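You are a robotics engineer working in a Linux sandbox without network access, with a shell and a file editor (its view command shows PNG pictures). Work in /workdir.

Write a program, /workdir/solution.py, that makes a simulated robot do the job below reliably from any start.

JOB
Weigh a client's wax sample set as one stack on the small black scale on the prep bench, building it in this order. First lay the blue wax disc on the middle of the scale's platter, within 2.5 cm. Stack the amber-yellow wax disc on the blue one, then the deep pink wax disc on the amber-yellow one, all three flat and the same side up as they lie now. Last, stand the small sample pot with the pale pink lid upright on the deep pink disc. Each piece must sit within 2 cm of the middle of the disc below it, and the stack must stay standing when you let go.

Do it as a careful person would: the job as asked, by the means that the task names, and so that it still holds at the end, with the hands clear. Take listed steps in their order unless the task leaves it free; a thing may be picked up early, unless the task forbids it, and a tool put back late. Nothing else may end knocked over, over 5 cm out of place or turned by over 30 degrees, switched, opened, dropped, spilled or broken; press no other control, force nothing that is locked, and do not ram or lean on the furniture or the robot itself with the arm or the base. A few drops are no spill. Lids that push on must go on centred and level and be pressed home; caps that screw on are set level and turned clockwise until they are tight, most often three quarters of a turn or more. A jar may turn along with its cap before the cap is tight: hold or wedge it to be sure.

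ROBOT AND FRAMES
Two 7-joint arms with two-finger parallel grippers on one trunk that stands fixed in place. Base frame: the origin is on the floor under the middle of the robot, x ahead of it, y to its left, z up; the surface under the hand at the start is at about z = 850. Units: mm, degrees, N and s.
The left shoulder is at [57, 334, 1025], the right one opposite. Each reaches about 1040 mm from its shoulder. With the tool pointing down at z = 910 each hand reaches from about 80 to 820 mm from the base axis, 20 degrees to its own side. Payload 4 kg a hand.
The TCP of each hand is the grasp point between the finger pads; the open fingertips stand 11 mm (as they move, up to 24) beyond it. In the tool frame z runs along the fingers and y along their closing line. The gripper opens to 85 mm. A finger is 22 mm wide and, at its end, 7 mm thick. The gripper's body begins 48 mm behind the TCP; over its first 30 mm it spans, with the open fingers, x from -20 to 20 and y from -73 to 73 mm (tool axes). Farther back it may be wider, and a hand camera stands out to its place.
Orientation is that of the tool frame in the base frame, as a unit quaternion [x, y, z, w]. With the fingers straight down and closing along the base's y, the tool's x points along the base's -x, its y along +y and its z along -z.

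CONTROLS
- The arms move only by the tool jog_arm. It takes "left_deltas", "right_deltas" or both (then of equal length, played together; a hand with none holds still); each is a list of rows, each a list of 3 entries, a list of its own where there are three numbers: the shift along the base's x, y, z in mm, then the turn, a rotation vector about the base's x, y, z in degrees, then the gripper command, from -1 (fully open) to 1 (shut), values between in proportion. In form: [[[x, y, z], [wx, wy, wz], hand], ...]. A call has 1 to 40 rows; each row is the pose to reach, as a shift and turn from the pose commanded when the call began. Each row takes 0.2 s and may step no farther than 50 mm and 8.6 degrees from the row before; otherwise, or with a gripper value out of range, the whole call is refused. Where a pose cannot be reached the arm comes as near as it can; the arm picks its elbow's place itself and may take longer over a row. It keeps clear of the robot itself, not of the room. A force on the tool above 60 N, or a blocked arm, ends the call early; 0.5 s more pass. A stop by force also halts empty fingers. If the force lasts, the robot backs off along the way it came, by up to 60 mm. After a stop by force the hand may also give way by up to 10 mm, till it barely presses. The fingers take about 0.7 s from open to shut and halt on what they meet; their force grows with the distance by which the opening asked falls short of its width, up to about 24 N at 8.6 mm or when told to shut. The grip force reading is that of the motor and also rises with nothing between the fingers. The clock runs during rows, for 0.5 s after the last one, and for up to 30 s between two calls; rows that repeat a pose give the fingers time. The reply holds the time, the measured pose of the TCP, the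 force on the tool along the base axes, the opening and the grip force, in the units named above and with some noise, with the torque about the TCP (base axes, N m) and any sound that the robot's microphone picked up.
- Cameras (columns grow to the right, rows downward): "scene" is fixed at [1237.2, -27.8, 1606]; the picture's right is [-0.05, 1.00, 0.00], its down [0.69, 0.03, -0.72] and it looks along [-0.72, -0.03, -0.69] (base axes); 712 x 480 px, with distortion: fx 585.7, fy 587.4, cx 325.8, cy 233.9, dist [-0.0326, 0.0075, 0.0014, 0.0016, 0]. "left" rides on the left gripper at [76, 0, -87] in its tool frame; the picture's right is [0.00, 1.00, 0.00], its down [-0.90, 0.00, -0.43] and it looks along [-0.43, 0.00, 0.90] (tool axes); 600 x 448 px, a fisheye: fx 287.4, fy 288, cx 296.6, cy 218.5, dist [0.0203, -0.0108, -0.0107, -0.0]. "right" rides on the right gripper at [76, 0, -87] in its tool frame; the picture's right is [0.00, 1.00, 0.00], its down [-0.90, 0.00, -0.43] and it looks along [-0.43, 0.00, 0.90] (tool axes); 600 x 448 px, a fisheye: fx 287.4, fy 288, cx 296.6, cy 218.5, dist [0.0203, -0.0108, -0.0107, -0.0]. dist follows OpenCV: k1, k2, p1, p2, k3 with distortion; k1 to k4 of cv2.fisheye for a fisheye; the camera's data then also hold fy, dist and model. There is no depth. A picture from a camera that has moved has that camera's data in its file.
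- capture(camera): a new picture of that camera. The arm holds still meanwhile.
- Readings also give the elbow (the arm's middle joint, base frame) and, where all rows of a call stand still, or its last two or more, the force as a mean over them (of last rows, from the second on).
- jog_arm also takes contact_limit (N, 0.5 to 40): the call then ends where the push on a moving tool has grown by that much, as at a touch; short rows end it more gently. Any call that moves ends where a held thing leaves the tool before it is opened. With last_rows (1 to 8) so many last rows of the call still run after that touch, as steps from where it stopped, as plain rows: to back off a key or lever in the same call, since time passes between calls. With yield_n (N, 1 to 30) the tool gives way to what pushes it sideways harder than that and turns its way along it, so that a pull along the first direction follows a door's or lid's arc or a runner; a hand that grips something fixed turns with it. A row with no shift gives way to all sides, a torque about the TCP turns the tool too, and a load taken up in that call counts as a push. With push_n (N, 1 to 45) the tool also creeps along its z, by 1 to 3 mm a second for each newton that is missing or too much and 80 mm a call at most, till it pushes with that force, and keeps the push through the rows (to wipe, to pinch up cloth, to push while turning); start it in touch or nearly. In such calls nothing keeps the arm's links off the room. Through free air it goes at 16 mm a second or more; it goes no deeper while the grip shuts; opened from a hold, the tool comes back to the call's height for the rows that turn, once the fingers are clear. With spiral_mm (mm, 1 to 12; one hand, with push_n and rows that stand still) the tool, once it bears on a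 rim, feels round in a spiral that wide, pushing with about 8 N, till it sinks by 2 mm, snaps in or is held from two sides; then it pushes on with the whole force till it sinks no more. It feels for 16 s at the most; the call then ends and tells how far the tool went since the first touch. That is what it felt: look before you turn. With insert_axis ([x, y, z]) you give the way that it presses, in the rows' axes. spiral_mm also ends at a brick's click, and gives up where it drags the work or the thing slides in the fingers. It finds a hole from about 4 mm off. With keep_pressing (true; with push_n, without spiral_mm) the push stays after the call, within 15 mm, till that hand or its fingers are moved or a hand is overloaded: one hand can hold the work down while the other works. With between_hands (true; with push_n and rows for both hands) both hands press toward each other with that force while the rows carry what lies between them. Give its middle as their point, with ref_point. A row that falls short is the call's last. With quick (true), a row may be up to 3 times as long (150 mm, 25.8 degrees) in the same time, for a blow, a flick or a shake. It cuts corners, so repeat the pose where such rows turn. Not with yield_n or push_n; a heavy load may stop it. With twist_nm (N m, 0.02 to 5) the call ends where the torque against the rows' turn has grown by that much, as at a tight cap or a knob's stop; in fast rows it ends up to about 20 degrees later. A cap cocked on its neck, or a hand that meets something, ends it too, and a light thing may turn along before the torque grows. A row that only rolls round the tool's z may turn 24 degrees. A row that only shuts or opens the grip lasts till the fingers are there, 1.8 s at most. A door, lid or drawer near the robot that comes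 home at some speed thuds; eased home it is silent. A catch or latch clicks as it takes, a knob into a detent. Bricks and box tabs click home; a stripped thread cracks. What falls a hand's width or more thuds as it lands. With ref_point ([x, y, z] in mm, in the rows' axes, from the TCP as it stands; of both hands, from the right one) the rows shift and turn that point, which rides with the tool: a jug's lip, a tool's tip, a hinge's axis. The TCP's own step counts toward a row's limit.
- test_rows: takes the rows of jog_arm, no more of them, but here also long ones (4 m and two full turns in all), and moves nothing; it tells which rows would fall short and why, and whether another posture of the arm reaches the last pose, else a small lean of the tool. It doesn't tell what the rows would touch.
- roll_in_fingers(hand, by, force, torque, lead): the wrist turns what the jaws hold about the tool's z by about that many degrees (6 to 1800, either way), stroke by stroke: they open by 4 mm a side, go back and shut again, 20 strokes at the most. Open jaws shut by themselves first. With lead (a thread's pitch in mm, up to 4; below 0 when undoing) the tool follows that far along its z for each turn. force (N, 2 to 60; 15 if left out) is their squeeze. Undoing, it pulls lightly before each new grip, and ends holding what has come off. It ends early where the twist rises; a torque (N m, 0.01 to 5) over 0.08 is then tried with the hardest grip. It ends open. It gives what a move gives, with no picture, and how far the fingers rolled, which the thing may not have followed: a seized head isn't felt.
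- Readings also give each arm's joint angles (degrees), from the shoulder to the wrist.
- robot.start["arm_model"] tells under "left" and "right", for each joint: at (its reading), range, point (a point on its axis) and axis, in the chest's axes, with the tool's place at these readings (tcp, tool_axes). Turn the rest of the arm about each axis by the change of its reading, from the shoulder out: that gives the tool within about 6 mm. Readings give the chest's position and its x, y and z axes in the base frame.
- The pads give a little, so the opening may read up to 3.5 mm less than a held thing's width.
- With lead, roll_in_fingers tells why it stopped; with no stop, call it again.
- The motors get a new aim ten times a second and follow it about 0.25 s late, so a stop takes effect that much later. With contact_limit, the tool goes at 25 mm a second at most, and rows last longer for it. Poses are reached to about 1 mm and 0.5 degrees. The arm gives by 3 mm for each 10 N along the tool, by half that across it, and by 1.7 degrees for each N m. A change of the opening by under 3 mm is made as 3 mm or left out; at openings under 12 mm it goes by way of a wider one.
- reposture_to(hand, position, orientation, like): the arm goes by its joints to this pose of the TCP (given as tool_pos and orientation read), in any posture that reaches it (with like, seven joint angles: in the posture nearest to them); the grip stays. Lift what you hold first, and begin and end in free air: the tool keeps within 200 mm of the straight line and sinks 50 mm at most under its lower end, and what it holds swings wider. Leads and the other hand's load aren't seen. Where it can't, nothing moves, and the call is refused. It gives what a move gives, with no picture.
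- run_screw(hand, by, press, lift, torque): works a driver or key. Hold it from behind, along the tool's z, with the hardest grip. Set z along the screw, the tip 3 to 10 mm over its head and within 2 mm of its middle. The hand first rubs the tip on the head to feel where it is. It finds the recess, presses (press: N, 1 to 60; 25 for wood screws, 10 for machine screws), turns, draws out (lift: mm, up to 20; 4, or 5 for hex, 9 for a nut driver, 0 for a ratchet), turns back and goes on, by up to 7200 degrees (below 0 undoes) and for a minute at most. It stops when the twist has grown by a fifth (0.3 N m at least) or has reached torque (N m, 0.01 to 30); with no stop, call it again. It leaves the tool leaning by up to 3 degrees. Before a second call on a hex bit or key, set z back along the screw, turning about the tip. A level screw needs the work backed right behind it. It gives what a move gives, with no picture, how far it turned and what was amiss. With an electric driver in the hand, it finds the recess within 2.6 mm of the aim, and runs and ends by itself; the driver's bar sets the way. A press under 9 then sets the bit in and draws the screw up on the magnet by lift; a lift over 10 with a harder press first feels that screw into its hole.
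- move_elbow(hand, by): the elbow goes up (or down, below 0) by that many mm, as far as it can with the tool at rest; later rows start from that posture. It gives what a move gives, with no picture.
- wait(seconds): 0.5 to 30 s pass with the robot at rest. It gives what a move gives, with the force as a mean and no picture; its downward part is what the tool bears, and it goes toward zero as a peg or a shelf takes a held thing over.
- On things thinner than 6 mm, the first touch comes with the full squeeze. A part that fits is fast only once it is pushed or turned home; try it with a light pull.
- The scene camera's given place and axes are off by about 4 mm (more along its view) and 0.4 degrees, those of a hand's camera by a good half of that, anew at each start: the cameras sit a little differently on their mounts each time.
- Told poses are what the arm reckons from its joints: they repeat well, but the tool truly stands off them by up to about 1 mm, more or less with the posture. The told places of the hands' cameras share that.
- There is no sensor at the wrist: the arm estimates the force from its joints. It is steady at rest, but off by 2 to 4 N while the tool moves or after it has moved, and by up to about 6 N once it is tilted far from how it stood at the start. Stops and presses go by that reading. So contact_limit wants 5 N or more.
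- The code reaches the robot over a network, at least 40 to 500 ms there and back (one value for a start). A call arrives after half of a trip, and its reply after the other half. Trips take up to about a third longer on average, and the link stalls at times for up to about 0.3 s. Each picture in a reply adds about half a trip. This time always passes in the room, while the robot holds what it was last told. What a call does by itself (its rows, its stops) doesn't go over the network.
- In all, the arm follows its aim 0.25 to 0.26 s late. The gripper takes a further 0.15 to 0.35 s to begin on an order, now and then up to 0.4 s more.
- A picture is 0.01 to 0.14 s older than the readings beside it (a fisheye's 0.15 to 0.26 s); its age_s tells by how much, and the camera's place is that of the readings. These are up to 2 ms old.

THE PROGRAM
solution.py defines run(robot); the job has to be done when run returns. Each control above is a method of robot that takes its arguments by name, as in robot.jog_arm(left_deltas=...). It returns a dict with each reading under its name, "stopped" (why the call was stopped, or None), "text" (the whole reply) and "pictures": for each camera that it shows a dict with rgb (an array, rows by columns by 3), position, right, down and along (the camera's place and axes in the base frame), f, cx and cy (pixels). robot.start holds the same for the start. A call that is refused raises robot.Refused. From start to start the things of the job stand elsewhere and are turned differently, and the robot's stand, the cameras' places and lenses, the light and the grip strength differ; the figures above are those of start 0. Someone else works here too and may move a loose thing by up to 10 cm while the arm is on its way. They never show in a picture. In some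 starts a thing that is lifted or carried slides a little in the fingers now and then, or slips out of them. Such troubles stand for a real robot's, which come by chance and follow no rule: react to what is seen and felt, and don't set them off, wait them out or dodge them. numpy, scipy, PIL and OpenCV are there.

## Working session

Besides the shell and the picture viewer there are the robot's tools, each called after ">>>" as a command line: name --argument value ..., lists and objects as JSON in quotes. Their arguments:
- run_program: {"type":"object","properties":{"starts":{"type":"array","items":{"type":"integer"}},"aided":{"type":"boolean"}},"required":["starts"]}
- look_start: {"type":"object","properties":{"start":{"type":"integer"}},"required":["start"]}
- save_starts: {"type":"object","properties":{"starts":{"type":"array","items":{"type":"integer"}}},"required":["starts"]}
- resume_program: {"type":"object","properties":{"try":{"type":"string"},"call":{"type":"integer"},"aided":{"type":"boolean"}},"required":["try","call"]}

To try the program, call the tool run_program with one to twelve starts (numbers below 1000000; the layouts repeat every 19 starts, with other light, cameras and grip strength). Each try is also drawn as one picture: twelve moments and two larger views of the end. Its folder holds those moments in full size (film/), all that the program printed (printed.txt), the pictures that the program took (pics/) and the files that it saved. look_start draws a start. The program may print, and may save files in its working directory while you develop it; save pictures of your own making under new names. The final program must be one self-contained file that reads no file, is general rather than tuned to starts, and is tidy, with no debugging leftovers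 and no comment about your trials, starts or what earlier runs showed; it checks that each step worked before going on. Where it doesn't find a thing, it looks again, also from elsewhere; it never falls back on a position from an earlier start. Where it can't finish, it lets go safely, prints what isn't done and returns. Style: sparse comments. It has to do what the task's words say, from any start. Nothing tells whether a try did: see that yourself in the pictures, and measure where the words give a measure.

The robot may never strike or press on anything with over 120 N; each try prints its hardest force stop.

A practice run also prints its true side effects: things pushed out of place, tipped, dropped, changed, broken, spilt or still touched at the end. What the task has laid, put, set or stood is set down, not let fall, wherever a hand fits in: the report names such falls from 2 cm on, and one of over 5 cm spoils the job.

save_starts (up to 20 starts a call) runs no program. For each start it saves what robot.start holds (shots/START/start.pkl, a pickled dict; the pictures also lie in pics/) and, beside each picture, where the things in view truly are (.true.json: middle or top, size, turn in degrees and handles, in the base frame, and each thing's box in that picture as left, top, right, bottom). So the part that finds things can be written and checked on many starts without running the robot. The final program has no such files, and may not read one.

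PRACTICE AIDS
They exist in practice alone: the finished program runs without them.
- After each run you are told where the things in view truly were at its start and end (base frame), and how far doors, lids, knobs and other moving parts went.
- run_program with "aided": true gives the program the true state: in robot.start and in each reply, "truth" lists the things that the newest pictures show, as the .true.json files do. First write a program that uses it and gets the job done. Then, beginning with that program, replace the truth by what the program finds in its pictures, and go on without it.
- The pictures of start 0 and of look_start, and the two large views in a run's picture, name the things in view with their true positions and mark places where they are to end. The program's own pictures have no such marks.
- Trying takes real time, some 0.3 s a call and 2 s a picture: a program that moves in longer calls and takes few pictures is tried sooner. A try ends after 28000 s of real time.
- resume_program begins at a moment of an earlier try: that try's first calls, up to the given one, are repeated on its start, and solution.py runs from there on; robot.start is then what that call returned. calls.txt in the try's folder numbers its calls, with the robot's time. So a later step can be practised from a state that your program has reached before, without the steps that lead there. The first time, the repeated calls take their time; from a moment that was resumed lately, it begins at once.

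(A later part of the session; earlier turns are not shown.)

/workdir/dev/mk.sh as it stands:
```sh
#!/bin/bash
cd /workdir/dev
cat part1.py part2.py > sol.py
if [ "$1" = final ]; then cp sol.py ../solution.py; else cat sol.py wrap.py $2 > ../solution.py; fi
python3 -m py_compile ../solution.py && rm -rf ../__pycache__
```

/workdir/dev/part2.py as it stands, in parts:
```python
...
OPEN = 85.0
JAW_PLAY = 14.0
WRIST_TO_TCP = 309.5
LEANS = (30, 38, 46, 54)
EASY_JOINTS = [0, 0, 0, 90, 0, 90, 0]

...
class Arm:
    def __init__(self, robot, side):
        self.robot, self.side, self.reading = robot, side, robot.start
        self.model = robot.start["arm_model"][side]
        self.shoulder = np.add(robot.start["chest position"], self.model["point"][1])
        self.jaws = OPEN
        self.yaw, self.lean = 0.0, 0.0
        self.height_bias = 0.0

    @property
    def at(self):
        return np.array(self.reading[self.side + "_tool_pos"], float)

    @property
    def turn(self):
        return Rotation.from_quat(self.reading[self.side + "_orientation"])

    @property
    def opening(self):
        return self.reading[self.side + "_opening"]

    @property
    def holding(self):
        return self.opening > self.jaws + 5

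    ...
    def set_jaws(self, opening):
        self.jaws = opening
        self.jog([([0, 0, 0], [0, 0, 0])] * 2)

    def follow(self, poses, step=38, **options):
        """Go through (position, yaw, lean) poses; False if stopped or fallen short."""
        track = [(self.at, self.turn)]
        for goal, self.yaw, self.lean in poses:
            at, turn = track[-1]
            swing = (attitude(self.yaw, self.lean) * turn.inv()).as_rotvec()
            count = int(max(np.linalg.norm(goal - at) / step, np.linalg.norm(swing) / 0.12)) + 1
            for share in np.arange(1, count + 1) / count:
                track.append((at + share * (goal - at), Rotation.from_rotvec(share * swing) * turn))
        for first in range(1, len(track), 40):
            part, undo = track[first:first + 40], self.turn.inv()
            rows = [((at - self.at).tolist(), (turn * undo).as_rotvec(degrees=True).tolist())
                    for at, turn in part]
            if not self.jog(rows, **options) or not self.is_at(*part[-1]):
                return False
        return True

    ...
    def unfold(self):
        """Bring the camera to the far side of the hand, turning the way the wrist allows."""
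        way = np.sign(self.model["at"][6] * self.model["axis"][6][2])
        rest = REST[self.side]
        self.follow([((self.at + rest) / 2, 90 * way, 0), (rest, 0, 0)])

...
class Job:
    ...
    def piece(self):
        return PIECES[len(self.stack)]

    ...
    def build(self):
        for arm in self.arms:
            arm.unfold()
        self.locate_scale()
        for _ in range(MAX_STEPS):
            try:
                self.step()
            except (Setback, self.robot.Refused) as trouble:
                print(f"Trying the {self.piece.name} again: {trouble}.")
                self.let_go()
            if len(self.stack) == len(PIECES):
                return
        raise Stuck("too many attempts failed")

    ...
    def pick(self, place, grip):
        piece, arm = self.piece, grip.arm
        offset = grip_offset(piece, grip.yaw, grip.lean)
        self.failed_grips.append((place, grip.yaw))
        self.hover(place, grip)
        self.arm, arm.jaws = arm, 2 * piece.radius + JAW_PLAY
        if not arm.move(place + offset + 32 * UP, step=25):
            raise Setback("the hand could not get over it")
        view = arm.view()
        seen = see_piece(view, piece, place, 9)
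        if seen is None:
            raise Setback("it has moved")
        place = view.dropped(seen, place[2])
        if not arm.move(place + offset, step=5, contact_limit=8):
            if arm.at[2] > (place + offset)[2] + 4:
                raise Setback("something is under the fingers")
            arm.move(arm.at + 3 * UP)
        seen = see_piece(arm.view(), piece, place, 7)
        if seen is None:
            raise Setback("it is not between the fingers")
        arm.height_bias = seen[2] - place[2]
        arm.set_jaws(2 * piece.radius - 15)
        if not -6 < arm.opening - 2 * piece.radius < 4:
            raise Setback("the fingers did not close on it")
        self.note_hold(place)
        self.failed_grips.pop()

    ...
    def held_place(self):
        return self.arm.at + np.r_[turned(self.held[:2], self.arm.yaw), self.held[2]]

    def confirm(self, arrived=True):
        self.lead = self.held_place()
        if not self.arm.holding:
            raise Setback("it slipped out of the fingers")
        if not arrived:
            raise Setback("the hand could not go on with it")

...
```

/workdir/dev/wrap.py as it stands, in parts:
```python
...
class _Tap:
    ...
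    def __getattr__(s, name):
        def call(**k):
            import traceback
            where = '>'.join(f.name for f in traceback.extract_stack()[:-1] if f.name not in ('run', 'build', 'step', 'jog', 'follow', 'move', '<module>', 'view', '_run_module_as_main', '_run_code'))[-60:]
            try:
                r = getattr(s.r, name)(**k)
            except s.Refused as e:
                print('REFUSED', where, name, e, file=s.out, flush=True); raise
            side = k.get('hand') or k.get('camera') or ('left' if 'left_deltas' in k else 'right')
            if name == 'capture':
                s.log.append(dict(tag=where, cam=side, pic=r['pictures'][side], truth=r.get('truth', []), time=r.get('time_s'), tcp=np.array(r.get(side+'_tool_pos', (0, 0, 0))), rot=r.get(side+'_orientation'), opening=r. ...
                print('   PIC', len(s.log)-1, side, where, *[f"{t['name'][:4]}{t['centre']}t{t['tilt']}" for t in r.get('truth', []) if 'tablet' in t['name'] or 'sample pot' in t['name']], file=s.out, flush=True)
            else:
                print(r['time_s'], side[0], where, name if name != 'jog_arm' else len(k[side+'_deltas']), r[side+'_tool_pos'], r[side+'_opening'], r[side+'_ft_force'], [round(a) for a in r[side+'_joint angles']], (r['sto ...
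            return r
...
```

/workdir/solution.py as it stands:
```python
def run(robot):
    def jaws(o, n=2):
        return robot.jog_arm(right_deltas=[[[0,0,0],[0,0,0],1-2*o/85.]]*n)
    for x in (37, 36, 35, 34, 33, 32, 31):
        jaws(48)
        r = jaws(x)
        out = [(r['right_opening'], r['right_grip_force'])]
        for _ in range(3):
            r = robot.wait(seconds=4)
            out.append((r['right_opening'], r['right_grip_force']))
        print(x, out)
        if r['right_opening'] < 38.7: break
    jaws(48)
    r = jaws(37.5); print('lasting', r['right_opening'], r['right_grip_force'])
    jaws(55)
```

```bash
cd /workdir/dev && python3 - <<'EOF'
s = open('part2.py').read()
s = s.replace('''JAW_PLAY = 14.0
''', '''JAW_PLAY = 14.0
FULL_BITE = 8.6
SQUEEZE = 19.0  # N; the wax keeps a dent from a harder grip
''')
s = s.replace('''        self.height_bias = 0.0

''', '''        self.strength = None
        self.height_bias = 0.0

''')
s = s.replace('''    @property
    def holding(self):
        return self.opening > self.jaws + 5
''', '''    @property
    def grip_force(self):
        return self.reading[self.side + "_grip_force"]

    @property
    def holding(self):
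        return self.grip_force > 2
''')
s = s.replace('''    def follow(self, poses, step=38, **options):
''', '''    def gauge_grip(self):
        """Shut on nothing, the fingers read about four fifths of their full force."""
        self.set_jaws(0)
        self.strength = self.grip_force / 0.82
        self.set_jaws(OPEN)

    def squeeze(self, width):
        opening = width - FULL_BITE * SQUEEZE / self.strength
        if opening < self.jaws - 2.5:
            self.set_jaws(opening)

    def follow(self, poses, step=38, **options):
''')
s = s.replace('''            arm.unfold()
''', '''            arm.gauge_grip()
            arm.unfold()
''')
s = s.replace('''        arm.set_jaws(2 * piece.radius - 15)
        if not -6 < arm.opening - 2 * piece.radius < 4:
''', '''        arm.squeeze(2 * piece.radius - 1)
        if not arm.holding or arm.opening > 2 * piece.radius + 4:
''')
s = s.replace('''        self.lead = self.held_place()
        if not self.arm.holding:
''', '''        self.lead = self.held_place()
        self.arm.squeeze(self.arm.opening)
        if not self.arm.holding:
''')
open('part2.py','w').write(s)
w = open('wrap.py').read()
w = w.replace("r[side+'_opening'], r[side+'_ft_force']", "r[side+'_opening'], r[side+'_grip_force'], r[side+'_ft_force']")
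open('wrap.py','w').write(w)
EOF
./mk.sh dev; cat /workdir/runs/010_start16/solution.py; cat /workdir/runs/010_start16/printed.txt
```

```text
def run(robot):
    row = [[[0,0,0],[0,0,0],1]]*3
    r = robot.jog_arm(right_deltas=row, left_deltas=row)
    print('shut', r['right_opening'], r['right_grip_force'], r['left_opening'], r['left_grip_force'])
shut 0.0 34.8 0.0 34.1
```

>>> run_program --starts '[16,12,9]' --aided true

```text
start 16: the program ran to its end; ended at 229 s after 105 calls; force stops 0; side effects: none; picture: runs/014_start16/film.png
truly, at the start (base frame, mm): azulene wax tablet middle [521.0, 143.0, 858.0], turned 134.0 degrees; bench scale pan top [810.0, -170.0, 883.0], turned -90.0 degrees; honey wax tablet middle [658.0, 227.0, 858.0], turned 122.0 degrees; rose wax tablet middle [608.0, 410.0, 858.0], turned -124.0 degrees; sample pot of cream middle [853.0, -36.0, 859.0], turned 171.0 degrees; bench cloth middle [537.0, -98.0, 853.0], its own corners [[647.0, -191.0, 853.0], [632.0, 6.0, 854.0], [434.0, -8.0, 853.0], [449.0, -205.0, 853.0]], 100% lying open; bench scale tare button middle [724.0, -216.0, 875.0], slid to -0.0 (shut 0.0, open 3.0); bench scale middle [793.0, -170.0, 861.0], turned -90.0 degrees; bench scale platter middle [812.0, -170.0, 881.0], slid to 0.4 (shut 0.0, open 6.0); prep bench end stack top drawer middle [617.0, -39.0, 698.0], slid to 0.0 (shut 0.0, open 343.0); gel spatula middle [740.0, 130.0, 855.0], turned 94.0 degrees
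truly, at the end (base frame, mm): azulene wax tablet middle [808.0, -172.0, 890.0], turned 105.0 degrees; bench scale pan top [810.0, -170.0, 882.0], turned -90.0 degrees; honey wax tablet middle [811.0, -171.0, 906.0], turned 90.0 degrees; rose wax tablet middle [814.0, -171.0, 922.0], turned -165.0 degrees; sample pot of cream middle [816.0, -171.0, 940.0], turned -163.0 degrees
truly, parts that move: bench scale tare button slides from 0 (shut) to 3 (open) mm: -0 at the start, -0 to -0 on the way, -0 at the end; bench scale platter slides from 0 (shut) to 6 (open) mm: 0.4 at the start, 0.4 to 2 on the way, 0.7 at the end; prep bench end stack top drawer slides from 0 (shut) to 343 (open) mm: 0 at the start, 0 to 0 on the way, 0 at the end; cordless firming wand power switch turns from -7 (shut) to 7 (open) degrees: -7 at the start, -7 to -7 on the way, -7 at the end; prep bench second-row stack top drawer slides from 0 (shut) to 343 (open) mm: -0 at the start, -0 to -0 on the way, -0 at the end; prep bench end stack second drawer slides from 0 (shut) to 343 (open) mm: 0 at the start, 0 to 0 on the way, 0 at the end; label printer print button slides from 0 (shut) to 3 (open) mm: -0 at the start, -0 to -0 on the way, -0 at the end; prep bench second-row stack second drawer slides from 0 (shut) to 343 (open) mm: 0 at the start, 0 to 0 on the way, 0 at the end
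The blue disc is in place, 4 mm off the middle.
Trying the amber disc again: it slipped out of the fingers.
The amber disc is in place, 4 mm off the middle.
The deep pink disc is in place, 1 mm off the middle.
The sample pot is in place, 2 mm off the middle.
The stack is complete.

start 12: the program ran to its end; ended at 203 s after 110 calls; force stops 0; side effects: none; picture: runs/014_start12/film.png
truly, at the start (base frame, mm): azulene wax tablet middle [718.0, 315.0, 858.0], turned 171.0 degrees; bench scale pan top [860.0, -170.0, 883.0], turned -90.0 degrees; honey wax tablet middle [598.0, 242.0, 858.0], turned -97.0 degrees; rose wax tablet middle [518.0, 251.0, 858.0], turned 163.0 degrees; sample pot of cream middle [785.0, 253.0, 859.0], turned -73.0 degrees; bench cloth middle [587.0, -98.0, 853.0], its own corners [[697.0, -191.0, 853.0], [682.0, 6.0, 854.0], [484.0, -8.0, 853.0], [499.0, -205.0, 853.0]], 100% lying open; bench scale tare button middle [774.0, -216.0, 875.0], slid to -0.0 (shut 0.0, open 3.0); open tub of contact gel middle [810.0, 340.0, 875.0], turned -90.0 degrees; prep bench end stack top drawer middle [667.0, -39.0, 698.0], slid to 0.0 (shut 0.0, open 343.0); prep bench second-row stack top drawer middle [667.0, 422.0, 698.0], slid to -0.0 (shut 0.0, open 343.0); bench scale middle [843.0, -170.0, 861.0], turned -90.0 degrees; gel spatula middle [790.0, 130.0, 855.0], turned 94.0 degrees
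truly, at the end (base frame, mm): azulene wax tablet middle [858.0, -171.0, 890.0], turned 143.0 degrees; bench scale pan top [860.0, -170.0, 882.0], turned -90.0 degrees; honey wax tablet middle [858.0, -171.0, 906.0], turned -128.0 degrees; rose wax tablet middle [859.0, -170.0, 922.0], turned 126.0 degrees; sample pot of cream middle [860.0, -170.0, 940.0], turned -113.0 degrees
truly, parts that move: bench scale tare button slides from 0 (shut) to 3 (open) mm: -0 at the start, -0 to -0 on the way, -0 at the end; prep bench end stack top drawer slides from 0 (shut) to 343 (open) mm: 0 at the start, 0 to 0 on the way, 0 at the end; prep bench second-row stack top drawer slides from 0 (shut) to 343 (open) mm: -0 at the start, -0 to -0 on the way, -0 at the end; bench scale platter slides from 0 (shut) to 6 (open) mm: 0.4 at the start, 0.4 to 2 on the way, 0.7 at the end; cordless firming wand power switch turns from -7 (shut) to 7 (open) degrees: -7 at the start, -7 to -7 on the way, -7 at the end; label printer print button slides from 0 (shut) to 3 (open) mm: -0 at the start, -0 to -0 on the way, -0 at the end; prep bench second-row stack second drawer slides from 0 (shut) to 343 (open) mm: 0 at the start, 0 to 0 on the way, 0 at the end
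The blue disc is in place, 1 mm off the middle.
The amber disc has slid in the fingers; taking a new grip.
The amber disc is in place, 1 mm off the middle.
The deep pink disc is in place, 2 mm off the middle.
The sample pot is in place, 1 mm off the middle.
The stack is complete.

start 9: the program ran to its end; ended at 197 s after 93 calls; force stops 0; side effects: none; picture: runs/014_start9/film.png
truly, at the start (base frame, mm): azulene wax tablet middle [740.0, -109.0, 858.0], turned -140.0 degrees; bench scale pan top [810.0, -270.0, 883.0], turned -90.0 degrees; honey wax tablet middle [531.0, 67.0, 858.0], turned 4.0 degrees; rose wax tablet middle [565.0, 171.0, 858.0], turned -176.0 degrees; sample pot of cream middle [669.0, -133.0, 859.0], turned -78.0 degrees; bench cloth middle [537.0, -198.0, 853.0], its own corners [[647.0, -291.0, 853.0], [632.0, -94.0, 854.0], [434.0, -108.0, 853.0], [449.0, -305.0, 853.0]], 100% lying open; bench scale tare button middle [724.0, -316.0, 875.0], slid to -0.0 (shut 0.0, open 3.0); bench scale middle [793.0, -270.0, 861.0], turned -90.0 degrees; bench scale platter middle [812.0, -270.0, 881.0], slid to 0.4 (shut 0.0, open 6.0); open tub of contact gel middle [760.0, 240.0, 875.0], turned -90.0 degrees; prep bench end stack top drawer middle [617.0, -139.0, 698.0], slid to 0.0 (shut 0.0, open 343.0); gel spatula middle [740.0, 30.0, 855.0], turned 94.0 degrees
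truly, at the end (base frame, mm): azulene wax tablet middle [808.0, -270.0, 890.0], turned -149.0 degrees; bench scale pan top [810.0, -270.0, 882.0], turned -90.0 degrees; honey wax tablet middle [810.0, -271.0, 906.0], turned -28.0 degrees; rose wax tablet middle [811.0, -272.0, 922.0], turned 148.0 degrees; sample pot of cream middle [811.0, -272.0, 940.0], turned -87.0 degrees; bench cloth middle [537.0, -198.0, 853.0], its own corners [[647.0, -291.0, 853.0], [632.0, -94.0, 854.0], [434.0, -108.0, 853.0], [449.0, -305.0, 853.0]], 100% lying open
truly, parts that move: bench scale tare button slides from 0 (shut) to 3 (open) mm: -0 at the start, -0 to -0 on the way, -0 at the end; bench scale platter slides from 0 (shut) to 6 (open) mm: 0.4 at the start, 0.4 to 2.3 on the way, 0.7 at the end; prep bench end stack top drawer slides from 0 (shut) to 343 (open) mm: 0 at the start, 0 to 0 on the way, 0 at the end; cordless firming wand power switch turns from -7 (shut) to 7 (open) degrees: -7 at the start, -7 to -7 on the way, -7 at the end; label printer print button slides from 0 (shut) to 3 (open) mm: -0 at the start, -0 to -0 on the way, -0 at the end; prep bench second-row stack top drawer slides from 0 (shut) to 343 (open) mm: -0 at the start, -0 to -0 on the way, -0 at the end; prep bench end stack second drawer slides from 0 (shut) to 343 (open) mm: 0 at the start, 0 to 0 on the way, 0 at the end; prep bench second-row stack second drawer slides from 0 (shut) to 343 (open) mm: 0 at the start, 0 to 0 on the way, 0 at the end
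The blue disc is in place, 0 mm off the middle.
The amber disc is in place, 1 mm off the middle.
The deep pink disc is in place, 2 mm off the middle.
The sample pot is in place, 1 mm off the middle.
The stack is complete.
```

```bash
cd /workdir/runs && for d in 014_start16 014_start12 014_start9; do echo == $d; grep -vE "PIC|hover|rest|withdraw" $d/trace.txt | sed -E 's/\[[-0-9, ]+\] *(stopped|$)/\1/' | cut -c1-190; done
```

```text
== 014_start16
1.7 l gauge_grip>set_jaws 2 [397.3, 231.4, 1128.8] 0.0 34.1 [-0.1, -0.1, -0.2] 
4.0 l gauge_grip>set_jaws 2 [397.3, 231.4, 1128.9] 84.8 0.2 [-0.1, 0.0, -0.3] 
10.5 l unfold 28 [329.7, 559.7, 1150.2] 84.8 0.0 [0.4, -1.0, 1.1] 
12.6 r gauge_grip>set_jaws 2 [444.7, -116.8, 1091.9] 0.0 34.8 [0.2, 0.3, -0.5] 
15.0 r gauge_grip>set_jaws 2 [444.7, -116.8, 1091.9] 85.1 0.1 [0.2, 0.3, -0.5] 
21.6 r unfold 28 [329.5, -400.4, 1119.8] 85.1 0.1 [0.0, 1.6, -0.2] 
41.3 r pick 4 [520.3, 141.4, 908.3] 55.2 0.0 [0.8, -0.2, 0.1] 
44.3 r pick 7 [518.6, 138.3, 876.0] 55.2 0.1 [0.1, 1.1, 0.1] 
46.7 r pick>squeeze>set_jaws 2 [518.7, 138.3, 876.4] 39.7 16.5 [0.0, 0.5, -0.1] 
51.4 r put_on_stack>carry 18 [760.1, -45.4, 903.1] 39.7 16.4 [-0.6, -0.2, -1.7] 
55.0 r put_on_stack>carry 6 [759.9, -123.3, 924.3] 39.7 16.5 [0.5, 2.0, -0.3] 
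57.9 r put_on_stack 6 [804.1, -173.6, 919.5] 39.7 16.3 [0.4, 0.9, -0.9] 
62.0 r put_on_stack>set_down 40 [804.2, -172.8, 908.0] 39.7 16.3 [0.4, 1.3, 2.0] stopped in row 16 (right hand): the force on the tool changed by as much as was asked; the 
63.0 r put_on_stack>set_down 1 [803.9, -172.9, 908.6] 39.7 16.2 [0.0, 0.7, -0.1] 
64.8 r put_on_stack>set_down>release>set_jaws 2 [804.2, -172.9, 908.8] 54.7 0.0 [0.4, 0.6, -0.6] 
81.5 r pick 4 [657.9, 224.1, 908.9] 55.2 0.0 [2.6, 0.7, 1.9] 
85.2 r pick 7 [655.9, 221.3, 876.7] 55.2 0.0 [-0.2, 1.5, 0.9] 
87.8 r pick>squeeze>set_jaws 2 [656.2, 221.4, 877.1] 39.7 17.0 [-0.1, 1.0, -0.3] 
90.2 r put_on_stack>carry 21 [628.3, 117.8, 905.3] 36.5 0.2 [1.9, 2.2, 1.1] stopped in row 8 (right hand): the held thing left the tool; the commanded pose is now the 
91.5 r put_on_stack>carry>confirm>squeeze>set_jaws 2 [628.2, 118.1, 905.5] 32.3 0.0 [1.1, 1.6, 0.3] 
93.2 r let_go>release>set_jaws 2 [628.2, 118.1, 905.5] 55.2 0.1 [1.1, 1.5, 0.1] 
103.2 r pick 4 [644.3, 159.9, 908.3] 55.2 0.2 [0.0, -0.7, 1.2] 
106.2 r pick 7 [642.2, 154.7, 876.0] 55.2 0.0 [1.7, 0.6, 0.3] 
108.8 r pick>squeeze>set_jaws 2 [642.0, 154.8, 876.5] 39.2 17.4 [1.7, 0.7, -0.4] 
112.8 r put_on_stack>carry 15 [762.4, -44.2, 904.0] 39.2 16.3 [0.0, -0.5, 0.1] 
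116.4 r put_on_stack>carry 6 [759.5, -120.2, 923.8] 39.2 16.6 [2.1, -0.2, 1.1] 
119.9 r put_on_stack 6 [804.7, -172.1, 938.0] 39.2 16.1 [1.8, 0.4, 0.0] 
124.2 r put_on_stack>set_down 40 [805.2, -172.7, 924.3] 39.2 21.0 [0.2, 1.1, 3.6] stopped in row 17 (right hand): the force on the tool changed by as much as was asked; the 
125.4 r put_on_stack>set_down 1 [805.4, -172.6, 925.0] 39.2 20.9 [-0.7, 0.8, 1.5] 
127.4 r put_on_stack>set_down>release>set_jaws 2 [805.3, -172.7, 925.1] 55.2 0.0 [-0.8, 0.8, 1.5] 
146.2 r pick 4 [605.4, 402.9, 907.6] 55.2 0.0 [0.5, 2.0, 0.4] 
149.2 r pick 7 [604.3, 402.1, 873.5] 55.2 0.1 [0.2, -0.1, 0.9] 
151.8 r pick>squeeze>set_jaws 2 [604.2, 402.1, 874.4] 40.3 20.7 [-0.2, -0.4, 0.9] 
159.1 r put_on_stack>carry 32 [763.2, -44.2, 902.8] 39.7 16.7 [-1.1, 0.1, 0.5] 
162.6 r put_on_stack>carry 6 [760.3, -122.5, 924.4] 39.7 17.2 [2.5, 1.0, -1.4] 
165.6 r put_on_stack 7 [805.6, -173.9, 951.6] 39.7 17.0 [1.2, 2.0, 0.4] 
170.2 r put_on_stack>set_down 40 [805.4, -172.7, 939.1] 39.7 16.5 [2.7, -0.9, 3.8] stopped in row 19 (right hand): the force on the tool changed by as much as was asked; the 
171.4 r put_on_stack>set_down 1 [805.0, -173.2, 939.9] 39.7 16.6 [3.2, -0.9, 1.7] 
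173.3 r put_on_stack>set_down>release>set_jaws 2 [804.9, -173.2, 939.8] 55.2 0.1 [2.9, -0.6, 1.1] 
194.2 r pick 4 [848.9, -34.9, 909.5] 45.1 0.0 [1.1, 0.4, 0.8] 
197.9 r pick 7 [845.3, -35.4, 878.0] 45.1 0.0 [1.3, 1.1, 0.7] 
200.6 r pick>squeeze>set_jaws 2 [845.4, -35.6, 878.1] 30.7 22.7 [1.5, 1.1, 0.9] 
203.3 r put_on_stack>carry 8 [764.4, -44.6, 905.3] 30.7 22.7 [0.5, 0.4, -0.3] 
206.1 r put_on_stack>carry 6 [762.9, -122.5, 924.7] 30.7 23.0 [1.1, 0.5, -0.1] 
209.3 r put_on_stack 8 [808.4, -173.7, 966.2] 30.7 22.9 [1.6, 2.9, 1.2] 
213.5 r put_on_stack>set_down 40 [808.7, -173.3, 956.4] 30.7 22.9 [1.6, 1.2, 3.0] stopped in row 16 (right hand): the force on the tool changed by as much as was asked; the 
214.6 r put_on_stack>set_down 1 [808.6, -173.3, 956.9] 30.7 23.2 [1.8, 1.4, 2.2] 
216.3 r put_on_stack>set_down>release>set_jaws 2 [807.9, -172.7, 957.0] 45.1 0.0 [1.3, 0.9, 0.3] 
== 014_start12
1.8 l gauge_grip>set_jaws 2 [431.2, 331.8, 1067.4] 0.0 19.1 [-0.1, 0.2, -0.1] 
3.7 l gauge_grip>set_jaws 2 [431.2, 331.8, 1067.4] 85.3 0.0 [-0.1, 0.2, -0.1] 
9.9 l unfold 28 [329.9, 559.7, 1150.7] 85.3 0.1 [-1.6, 1.2, 0.4] 
11.8 r gauge_grip>set_jaws 2 [451.4, -88.1, 1066.5] 0.0 18.6 [-0.1, 0.0, 0.1] 
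13.8 r gauge_grip>set_jaws 2 [451.4, -88.1, 1066.5] 85.3 0.0 [-0.1, 0.0, 0.0] 
19.9 r unfold 28 [330.0, -400.2, 1119.8] 85.3 0.1 [-0.7, 0.7, 1.0] 
43.6 r pick 4 [712.5, 309.9, 906.8] 55.2 0.1 [0.8, 1.3, 0.6] 
45.7 r pick 7 [713.3, 310.2, 875.5] 55.2 0.1 [0.6, -0.8, 2.5] 
47.7 r pick>squeeze>set_jaws 2 [713.3, 310.1, 875.4] 40.5 18.4 [1.2, -0.5, 2.8] 
53.1 r put_on_stack>carry 24 [806.2, -43.0, 904.0] 40.5 18.3 [1.1, 0.7, -0.9] 
55.1 r put_on_stack>carry 6 [806.4, -125.6, 923.8] 40.5 19.0 [1.5, 0.9, -0.9] 
57.1 r put_on_stack 6 [851.1, -172.7, 916.8] 40.5 18.7 [0.6, -0.1, -0.7] 
61.1 r put_on_stack>set_down 40 [851.6, -173.5, 906.6] 40.5 18.6 [1.1, 1.3, 2.7] stopped in row 17 (right hand): the force on the tool changed by as much as was asked; the 
61.8 r put_on_stack>set_down 1 [851.6, -173.5, 907.1] 40.5 18.1 [1.0, 1.0, 2.0] 
63.2 r put_on_stack>set_down>release>set_jaws 2 [851.6, -173.5, 907.1] 55.2 0.0 [-0.2, 0.2, 0.1] 
77.5 r pick 4 [597.8, 241.6, 909.0] 55.2 0.0 [0.7, -0.8, 1.1] 
79.6 r pick 7 [594.3, 240.7, 875.6] 55.2 0.0 [1.1, 0.0, 1.0] 
81.8 r pick>squeeze>set_jaws 2 [594.6, 240.5, 876.3] 39.6 18.8 [0.3, -0.2, 0.8] 
86.4 r put_on_stack>carry 20 [808.9, -42.6, 903.3] 35.1 18.0 [0.7, 0.3, 0.6] 
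87.3 r put_on_stack>carry>confirm>squeeze>set_jaws 2 [809.7, -42.8, 904.1] 35.1 17.6 [-0.1, 0.4, 0.6] 
88.9 r put_on_stack>put_aside>carry 3 [781.2, -28.5, 912.3] 35.1 17.9 [0.4, 0.7, 0.3] 
96.1 r put_on_stack>put_aside>set_down 37 [781.0, -28.2, 884.0] 35.1 17.0 [0.9, 0.7, 1.8] stopped in row 33 (right hand): the force on the tool changed by as much as was asked; the 
96.9 r put_on_stack>put_aside>set_down 1 [781.7, -28.7, 885.2] 35.1 17.0 [0.9, -0.3, 1.7] 
98.2 r put_on_stack>put_aside>set_down>release>set_jaws 2 [781.7, -28.5, 885.3] 55.2 0.0 [1.0, -0.3, 1.8] 
103.2 r pick 4 [785.8, -25.1, 908.2] 55.2 0.1 [0.8, 0.4, -0.7] 
105.3 r pick 7 [783.7, -24.7, 875.5] 55.2 0.1 [0.2, -0.3, 1.2] 
107.6 r pick>squeeze>set_jaws 2 [784.1, -24.9, 876.4] 39.6 18.7 [0.7, 0.1, 1.2] 
109.1 r put_on_stack>carry 4 [809.5, -42.3, 903.9] 39.6 19.0 [1.8, -0.3, -0.4] 
111.2 r put_on_stack>carry 6 [810.1, -123.3, 924.8] 34.9 17.7 [0.7, -0.4, 0.3] 
112.1 r put_on_stack>carry>confirm>squeeze>set_jaws 2 [810.0, -122.9, 924.4] 34.9 17.7 [0.6, 0.0, 0.4] 
114.2 r put_on_stack 7 [851.2, -175.6, 941.6] 34.9 17.4 [0.5, -0.3, -0.3] 
118.0 r put_on_stack>set_down 40 [851.0, -174.4, 930.7] 34.9 17.2 [1.9, 0.6, 2.5] stopped in row 16 (right hand): the force on the tool changed by as much as was asked; the 
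118.7 r put_on_stack>set_down 1 [850.6, -174.6, 931.4] 34.9 17.9 [1.9, 1.7, 0.5] 
120.1 r put_on_stack>set_down>release>set_jaws 2 [850.6, -174.7, 931.2] 55.2 0.0 [1.9, 1.3, 0.1] 
135.5 r pick 4 [514.5, 249.0, 907.8] 55.2 0.1 [-1.6, 1.0, 1.9] 
138.3 r pick 7 [514.9, 249.8, 876.2] 55.2 0.1 [1.4, 0.5, 1.7] 
140.9 r pick>squeeze>set_jaws 2 [515.5, 249.5, 875.4] 40.0 16.0 [1.1, -0.5, 1.9] 
146.1 r put_on_stack>carry 23 [808.6, -40.9, 903.8] 40.0 15.9 [0.1, 0.2, -0.1] 
148.0 r put_on_stack>carry 6 [810.7, -123.3, 925.3] 40.0 16.1 [0.8, 0.6, 1.5] 
150.3 r put_on_stack 7 [855.4, -172.6, 953.2] 40.0 16.3 [0.3, 0.3, 0.5] 
155.2 r put_on_stack>set_down 40 [855.4, -172.4, 938.2] 40.0 16.3 [0.3, 0.8, 3.0] stopped in row 22 (right hand): the force on the tool changed by as much as was asked; the 
155.9 r put_on_stack>set_down 1 [855.5, -172.8, 939.0] 40.0 16.8 [0.5, 0.7, 1.8] 
157.2 r put_on_stack>set_down>release>set_jaws 2 [855.4, -172.8, 939.0] 55.2 0.0 [0.4, -0.1, 0.3] 
174.5 r pick 4 [780.0, 245.3, 908.8] 45.2 0.1 [-0.3, 1.5, 1.1] 
177.3 r pick 7 [778.3, 247.4, 875.2] 45.2 0.1 [0.9, 0.4, 1.0] 
178.8 r pick>squeeze>set_jaws 2 [778.3, 247.5, 875.5] 30.8 18.5 [1.0, 0.4, 1.0] 
184.8 r put_on_stack>carry 27 [805.6, -42.3, 903.7] 30.8 18.6 [0.7, -0.9, 1.1] 
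186.8 r put_on_stack>carry 6 [806.8, -124.6, 922.3] 30.8 18.1 [0.9, 1.0, 0.3] 
189.2 r put_on_stack 8 [851.4, -173.9, 965.2] 30.8 18.8 [1.3, 0.7, -0.3] 
193.3 r put_on_stack>set_down 40 [851.7, -174.0, 954.6] 30.8 18.5 [0.0, 1.2, 2.4] stopped in row 18 (right hand): the force on the tool changed by as much as was asked; the 
194.0 r put_on_stack>set_down 1 [851.4, -174.1, 955.1] 30.8 18.4 [0.2, 0.2, 1.0] 
195.4 r put_on_stack>set_down>release>set_jaws 2 [851.3, -174.1, 955.0] 45.2 0.2 [0.7, 0.3, 0.3] 
== 014_start9
1.9 l gauge_grip>set_jaws 2 [436.0, 146.5, 1113.9] 0.0 30.8 [0.0, 0.0, 0.1] 
4.3 l gauge_grip>set_jaws 2 [436.0, 146.5, 1113.9] 84.8 0.1 [0.0, 0.0, 0.0] 
10.8 l unfold 28 [329.9, 560.7, 1150.4] 84.8 0.1 [-1.1, 0.4, 1.1] 
13.1 r gauge_grip>set_jaws 2 [472.5, -268.9, 1068.6] 0.0 20.5 [0.2, -0.9, -0.7] 
15.3 r gauge_grip>set_jaws 2 [472.5, -268.9, 1068.6] 84.8 0.0 [0.1, -0.9, -0.5] 
21.9 r unfold 28 [329.7, -400.0, 1119.7] 84.8 0.1 [0.7, -0.5, -1.7] 
43.1 r pick 4 [739.0, -109.3, 907.9] 54.8 0.1 [-0.2, 0.7, -2.0] 
46.8 r pick 7 [737.5, -109.5, 876.4] 54.8 0.0 [0.9, 0.2, -2.9] 
49.9 r pick>squeeze>set_jaws 2 [737.5, -109.5, 876.4] 40.3 22.2 [1.0, 0.1, -2.5] 
51.6 r put_on_stack>carry 4 [761.4, -141.3, 904.6] 40.3 22.1 [0.8, 0.2, -2.4] 
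54.4 r put_on_stack>carry 6 [762.3, -220.6, 924.4] 40.3 22.2 [0.5, -0.5, -2.3] 
57.2 r put_on_stack 6 [806.6, -270.4, 919.5] 40.3 23.2 [1.1, -0.2, -3.6] 
61.4 r put_on_stack>set_down 40 [806.8, -270.2, 908.0] 40.3 22.4 [2.0, -1.1, -0.7] stopped in row 16 (right hand): the force on the tool changed by as much as was asked; the 
62.6 r put_on_stack>set_down 1 [806.4, -270.4, 908.6] 40.3 22.6 [2.4, -0.8, -1.1] 
64.3 r put_on_stack>set_down>release>set_jaws 2 [806.3, -270.4, 908.6] 55.1 0.1 [2.2, -0.8, -1.8] 
82.7 r pick 4 [530.6, 66.8, 908.9] 55.1 0.2 [1.7, 0.3, -2.6] 
85.7 r pick 7 [528.8, 64.1, 876.6] 55.1 0.1 [2.1, 0.1, -2.7] 
88.7 r pick>squeeze>set_jaws 2 [528.8, 64.1, 876.7] 40.3 22.3 [1.9, -0.5, -3.0] 
93.5 r put_on_stack>carry 18 [760.5, -142.7, 912.1] 40.3 22.9 [1.4, 1.2, -2.2] 
96.2 r put_on_stack>carry 6 [761.8, -221.2, 923.5] 40.3 22.6 [0.3, 0.0, -2.7] 
99.2 r put_on_stack 6 [807.0, -271.4, 934.5] 40.3 22.6 [0.9, 0.1, -3.1] 
103.9 r put_on_stack>set_down 40 [807.2, -271.0, 922.6] 40.3 23.1 [0.9, -2.5, -0.4] stopped in row 19 (right hand): the force on the tool changed by as much as was asked; the 
105.0 r put_on_stack>set_down 1 [806.2, -271.2, 923.2] 40.3 21.9 [3.2, 0.2, -1.0] 
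106.7 r put_on_stack>set_down>release>set_jaws 2 [806.7, -270.9, 922.6] 55.1 0.0 [2.7, -0.9, -2.5] 
125.2 r pick 4 [563.7, 169.0, 908.4] 55.1 0.1 [1.1, 0.2, -1.7] 
128.2 r pick 7 [562.4, 169.1, 876.6] 55.1 0.2 [1.3, -0.9, -1.4] 
130.8 r pick>squeeze>set_jaws 2 [562.5, 168.8, 877.0] 39.6 22.1 [1.2, -0.7, -1.6] 
136.0 r put_on_stack>carry 21 [761.6, -141.9, 912.8] 39.6 22.4 [0.9, -1.4, -2.0] 
138.8 r put_on_stack>carry 6 [762.7, -221.6, 926.2] 39.6 21.6 [1.4, 0.2, -3.0] 
141.9 r put_on_stack 7 [807.2, -272.3, 951.5] 39.6 22.0 [1.4, -0.2, -2.5] 
146.4 r put_on_stack>set_down 40 [807.5, -272.0, 939.8] 39.6 21.9 [0.8, -1.0, 0.8] stopped in row 18 (right hand): the force on the tool changed by as much as was asked; the 
147.5 r put_on_stack>set_down 1 [807.6, -272.0, 940.4] 39.6 21.5 [1.3, -1.5, -1.2] 
149.3 r put_on_stack>set_down>release>set_jaws 2 [807.5, -272.0, 940.5] 55.1 0.1 [1.0, -0.6, -2.7] 
165.2 r pick 4 [666.2, -133.3, 909.7] 45.2 0.0 [0.8, 0.4, -1.7] 
169.0 r pick 7 [665.8, -132.5, 876.6] 45.2 0.1 [1.6, -0.4, -2.4] 
172.1 r pick>squeeze>set_jaws 2 [665.8, -132.5, 877.0] 30.4 22.6 [1.7, -0.4, -2.2] 
174.8 r put_on_stack>carry 8 [762.8, -141.9, 913.1] 30.4 22.0 [0.9, -1.1, -2.9] 
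177.5 r put_on_stack>carry 6 [763.7, -222.3, 923.9] 30.4 22.6 [1.0, 0.8, -2.6] 
180.6 r put_on_stack 8 [808.0, -272.3, 967.6] 30.4 23.2 [2.1, 0.3, -2.4] 
185.9 r put_on_stack>set_down 40 [808.4, -272.1, 955.4] 30.4 22.6 [1.5, 0.0, 1.1] stopped in row 22 (right hand): the force on the tool changed by as much as was asked; the 
186.9 r put_on_stack>set_down 1 [808.1, -272.7, 955.8] 30.4 22.5 [3.4, 0.4, -0.3] 
188.7 r put_on_stack>set_down>release>set_jaws 2 [807.8, -272.7, 954.5] 45.2 0.1 [1.0, -0.4, -2.7] 
```

```bash
cd /workdir/dev && python3 - <<'EOF'
s = open('part2.py').read()
s = s.replace("SQUEEZE = 19.0", "SQUEEZE = 20.0")
s = s.replace('''    def gauge_grip(self):
        """Shut on nothing, the fingers read about four fifths of their full force."""
        self.set_jaws(0)
        self.strength = self.grip_force / 0.82
        self.set_jaws(OPEN)
''', '''    def gauge_strength(self):
        """Shut on nothing, the fingers read about four fifths of their full force."""
        self.set_jaws(0)
        self.jaws = OPEN
        return self.grip_force / 0.82
''')
s = s.replace('''        for arm in self.arms:
            arm.gauge_grip()
            arm.unfold()
''', '''        strength = max(arm.gauge_strength() for arm in self.arms)
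        for arm in self.arms:
            arm.bite = FULL_BITE * SQUEEZE / max(strength, SQUEEZE)
            arm.unfold()
''')
s = s.replace('''        self.strength = None
''', '''        self.bite = None
''')
s = s.replace('''        opening = width - FULL_BITE * SQUEEZE / self.strength
        if opening < self.jaws - 2.5:
            self.set_jaws(opening)
''', '''        if width - self.bite < self.jaws - 2.5:
            self.set_jaws(width - self.bite)
''')
open('part2.py','w').write(s)
EOF
./mk.sh dev
```

```text
(no output)
```

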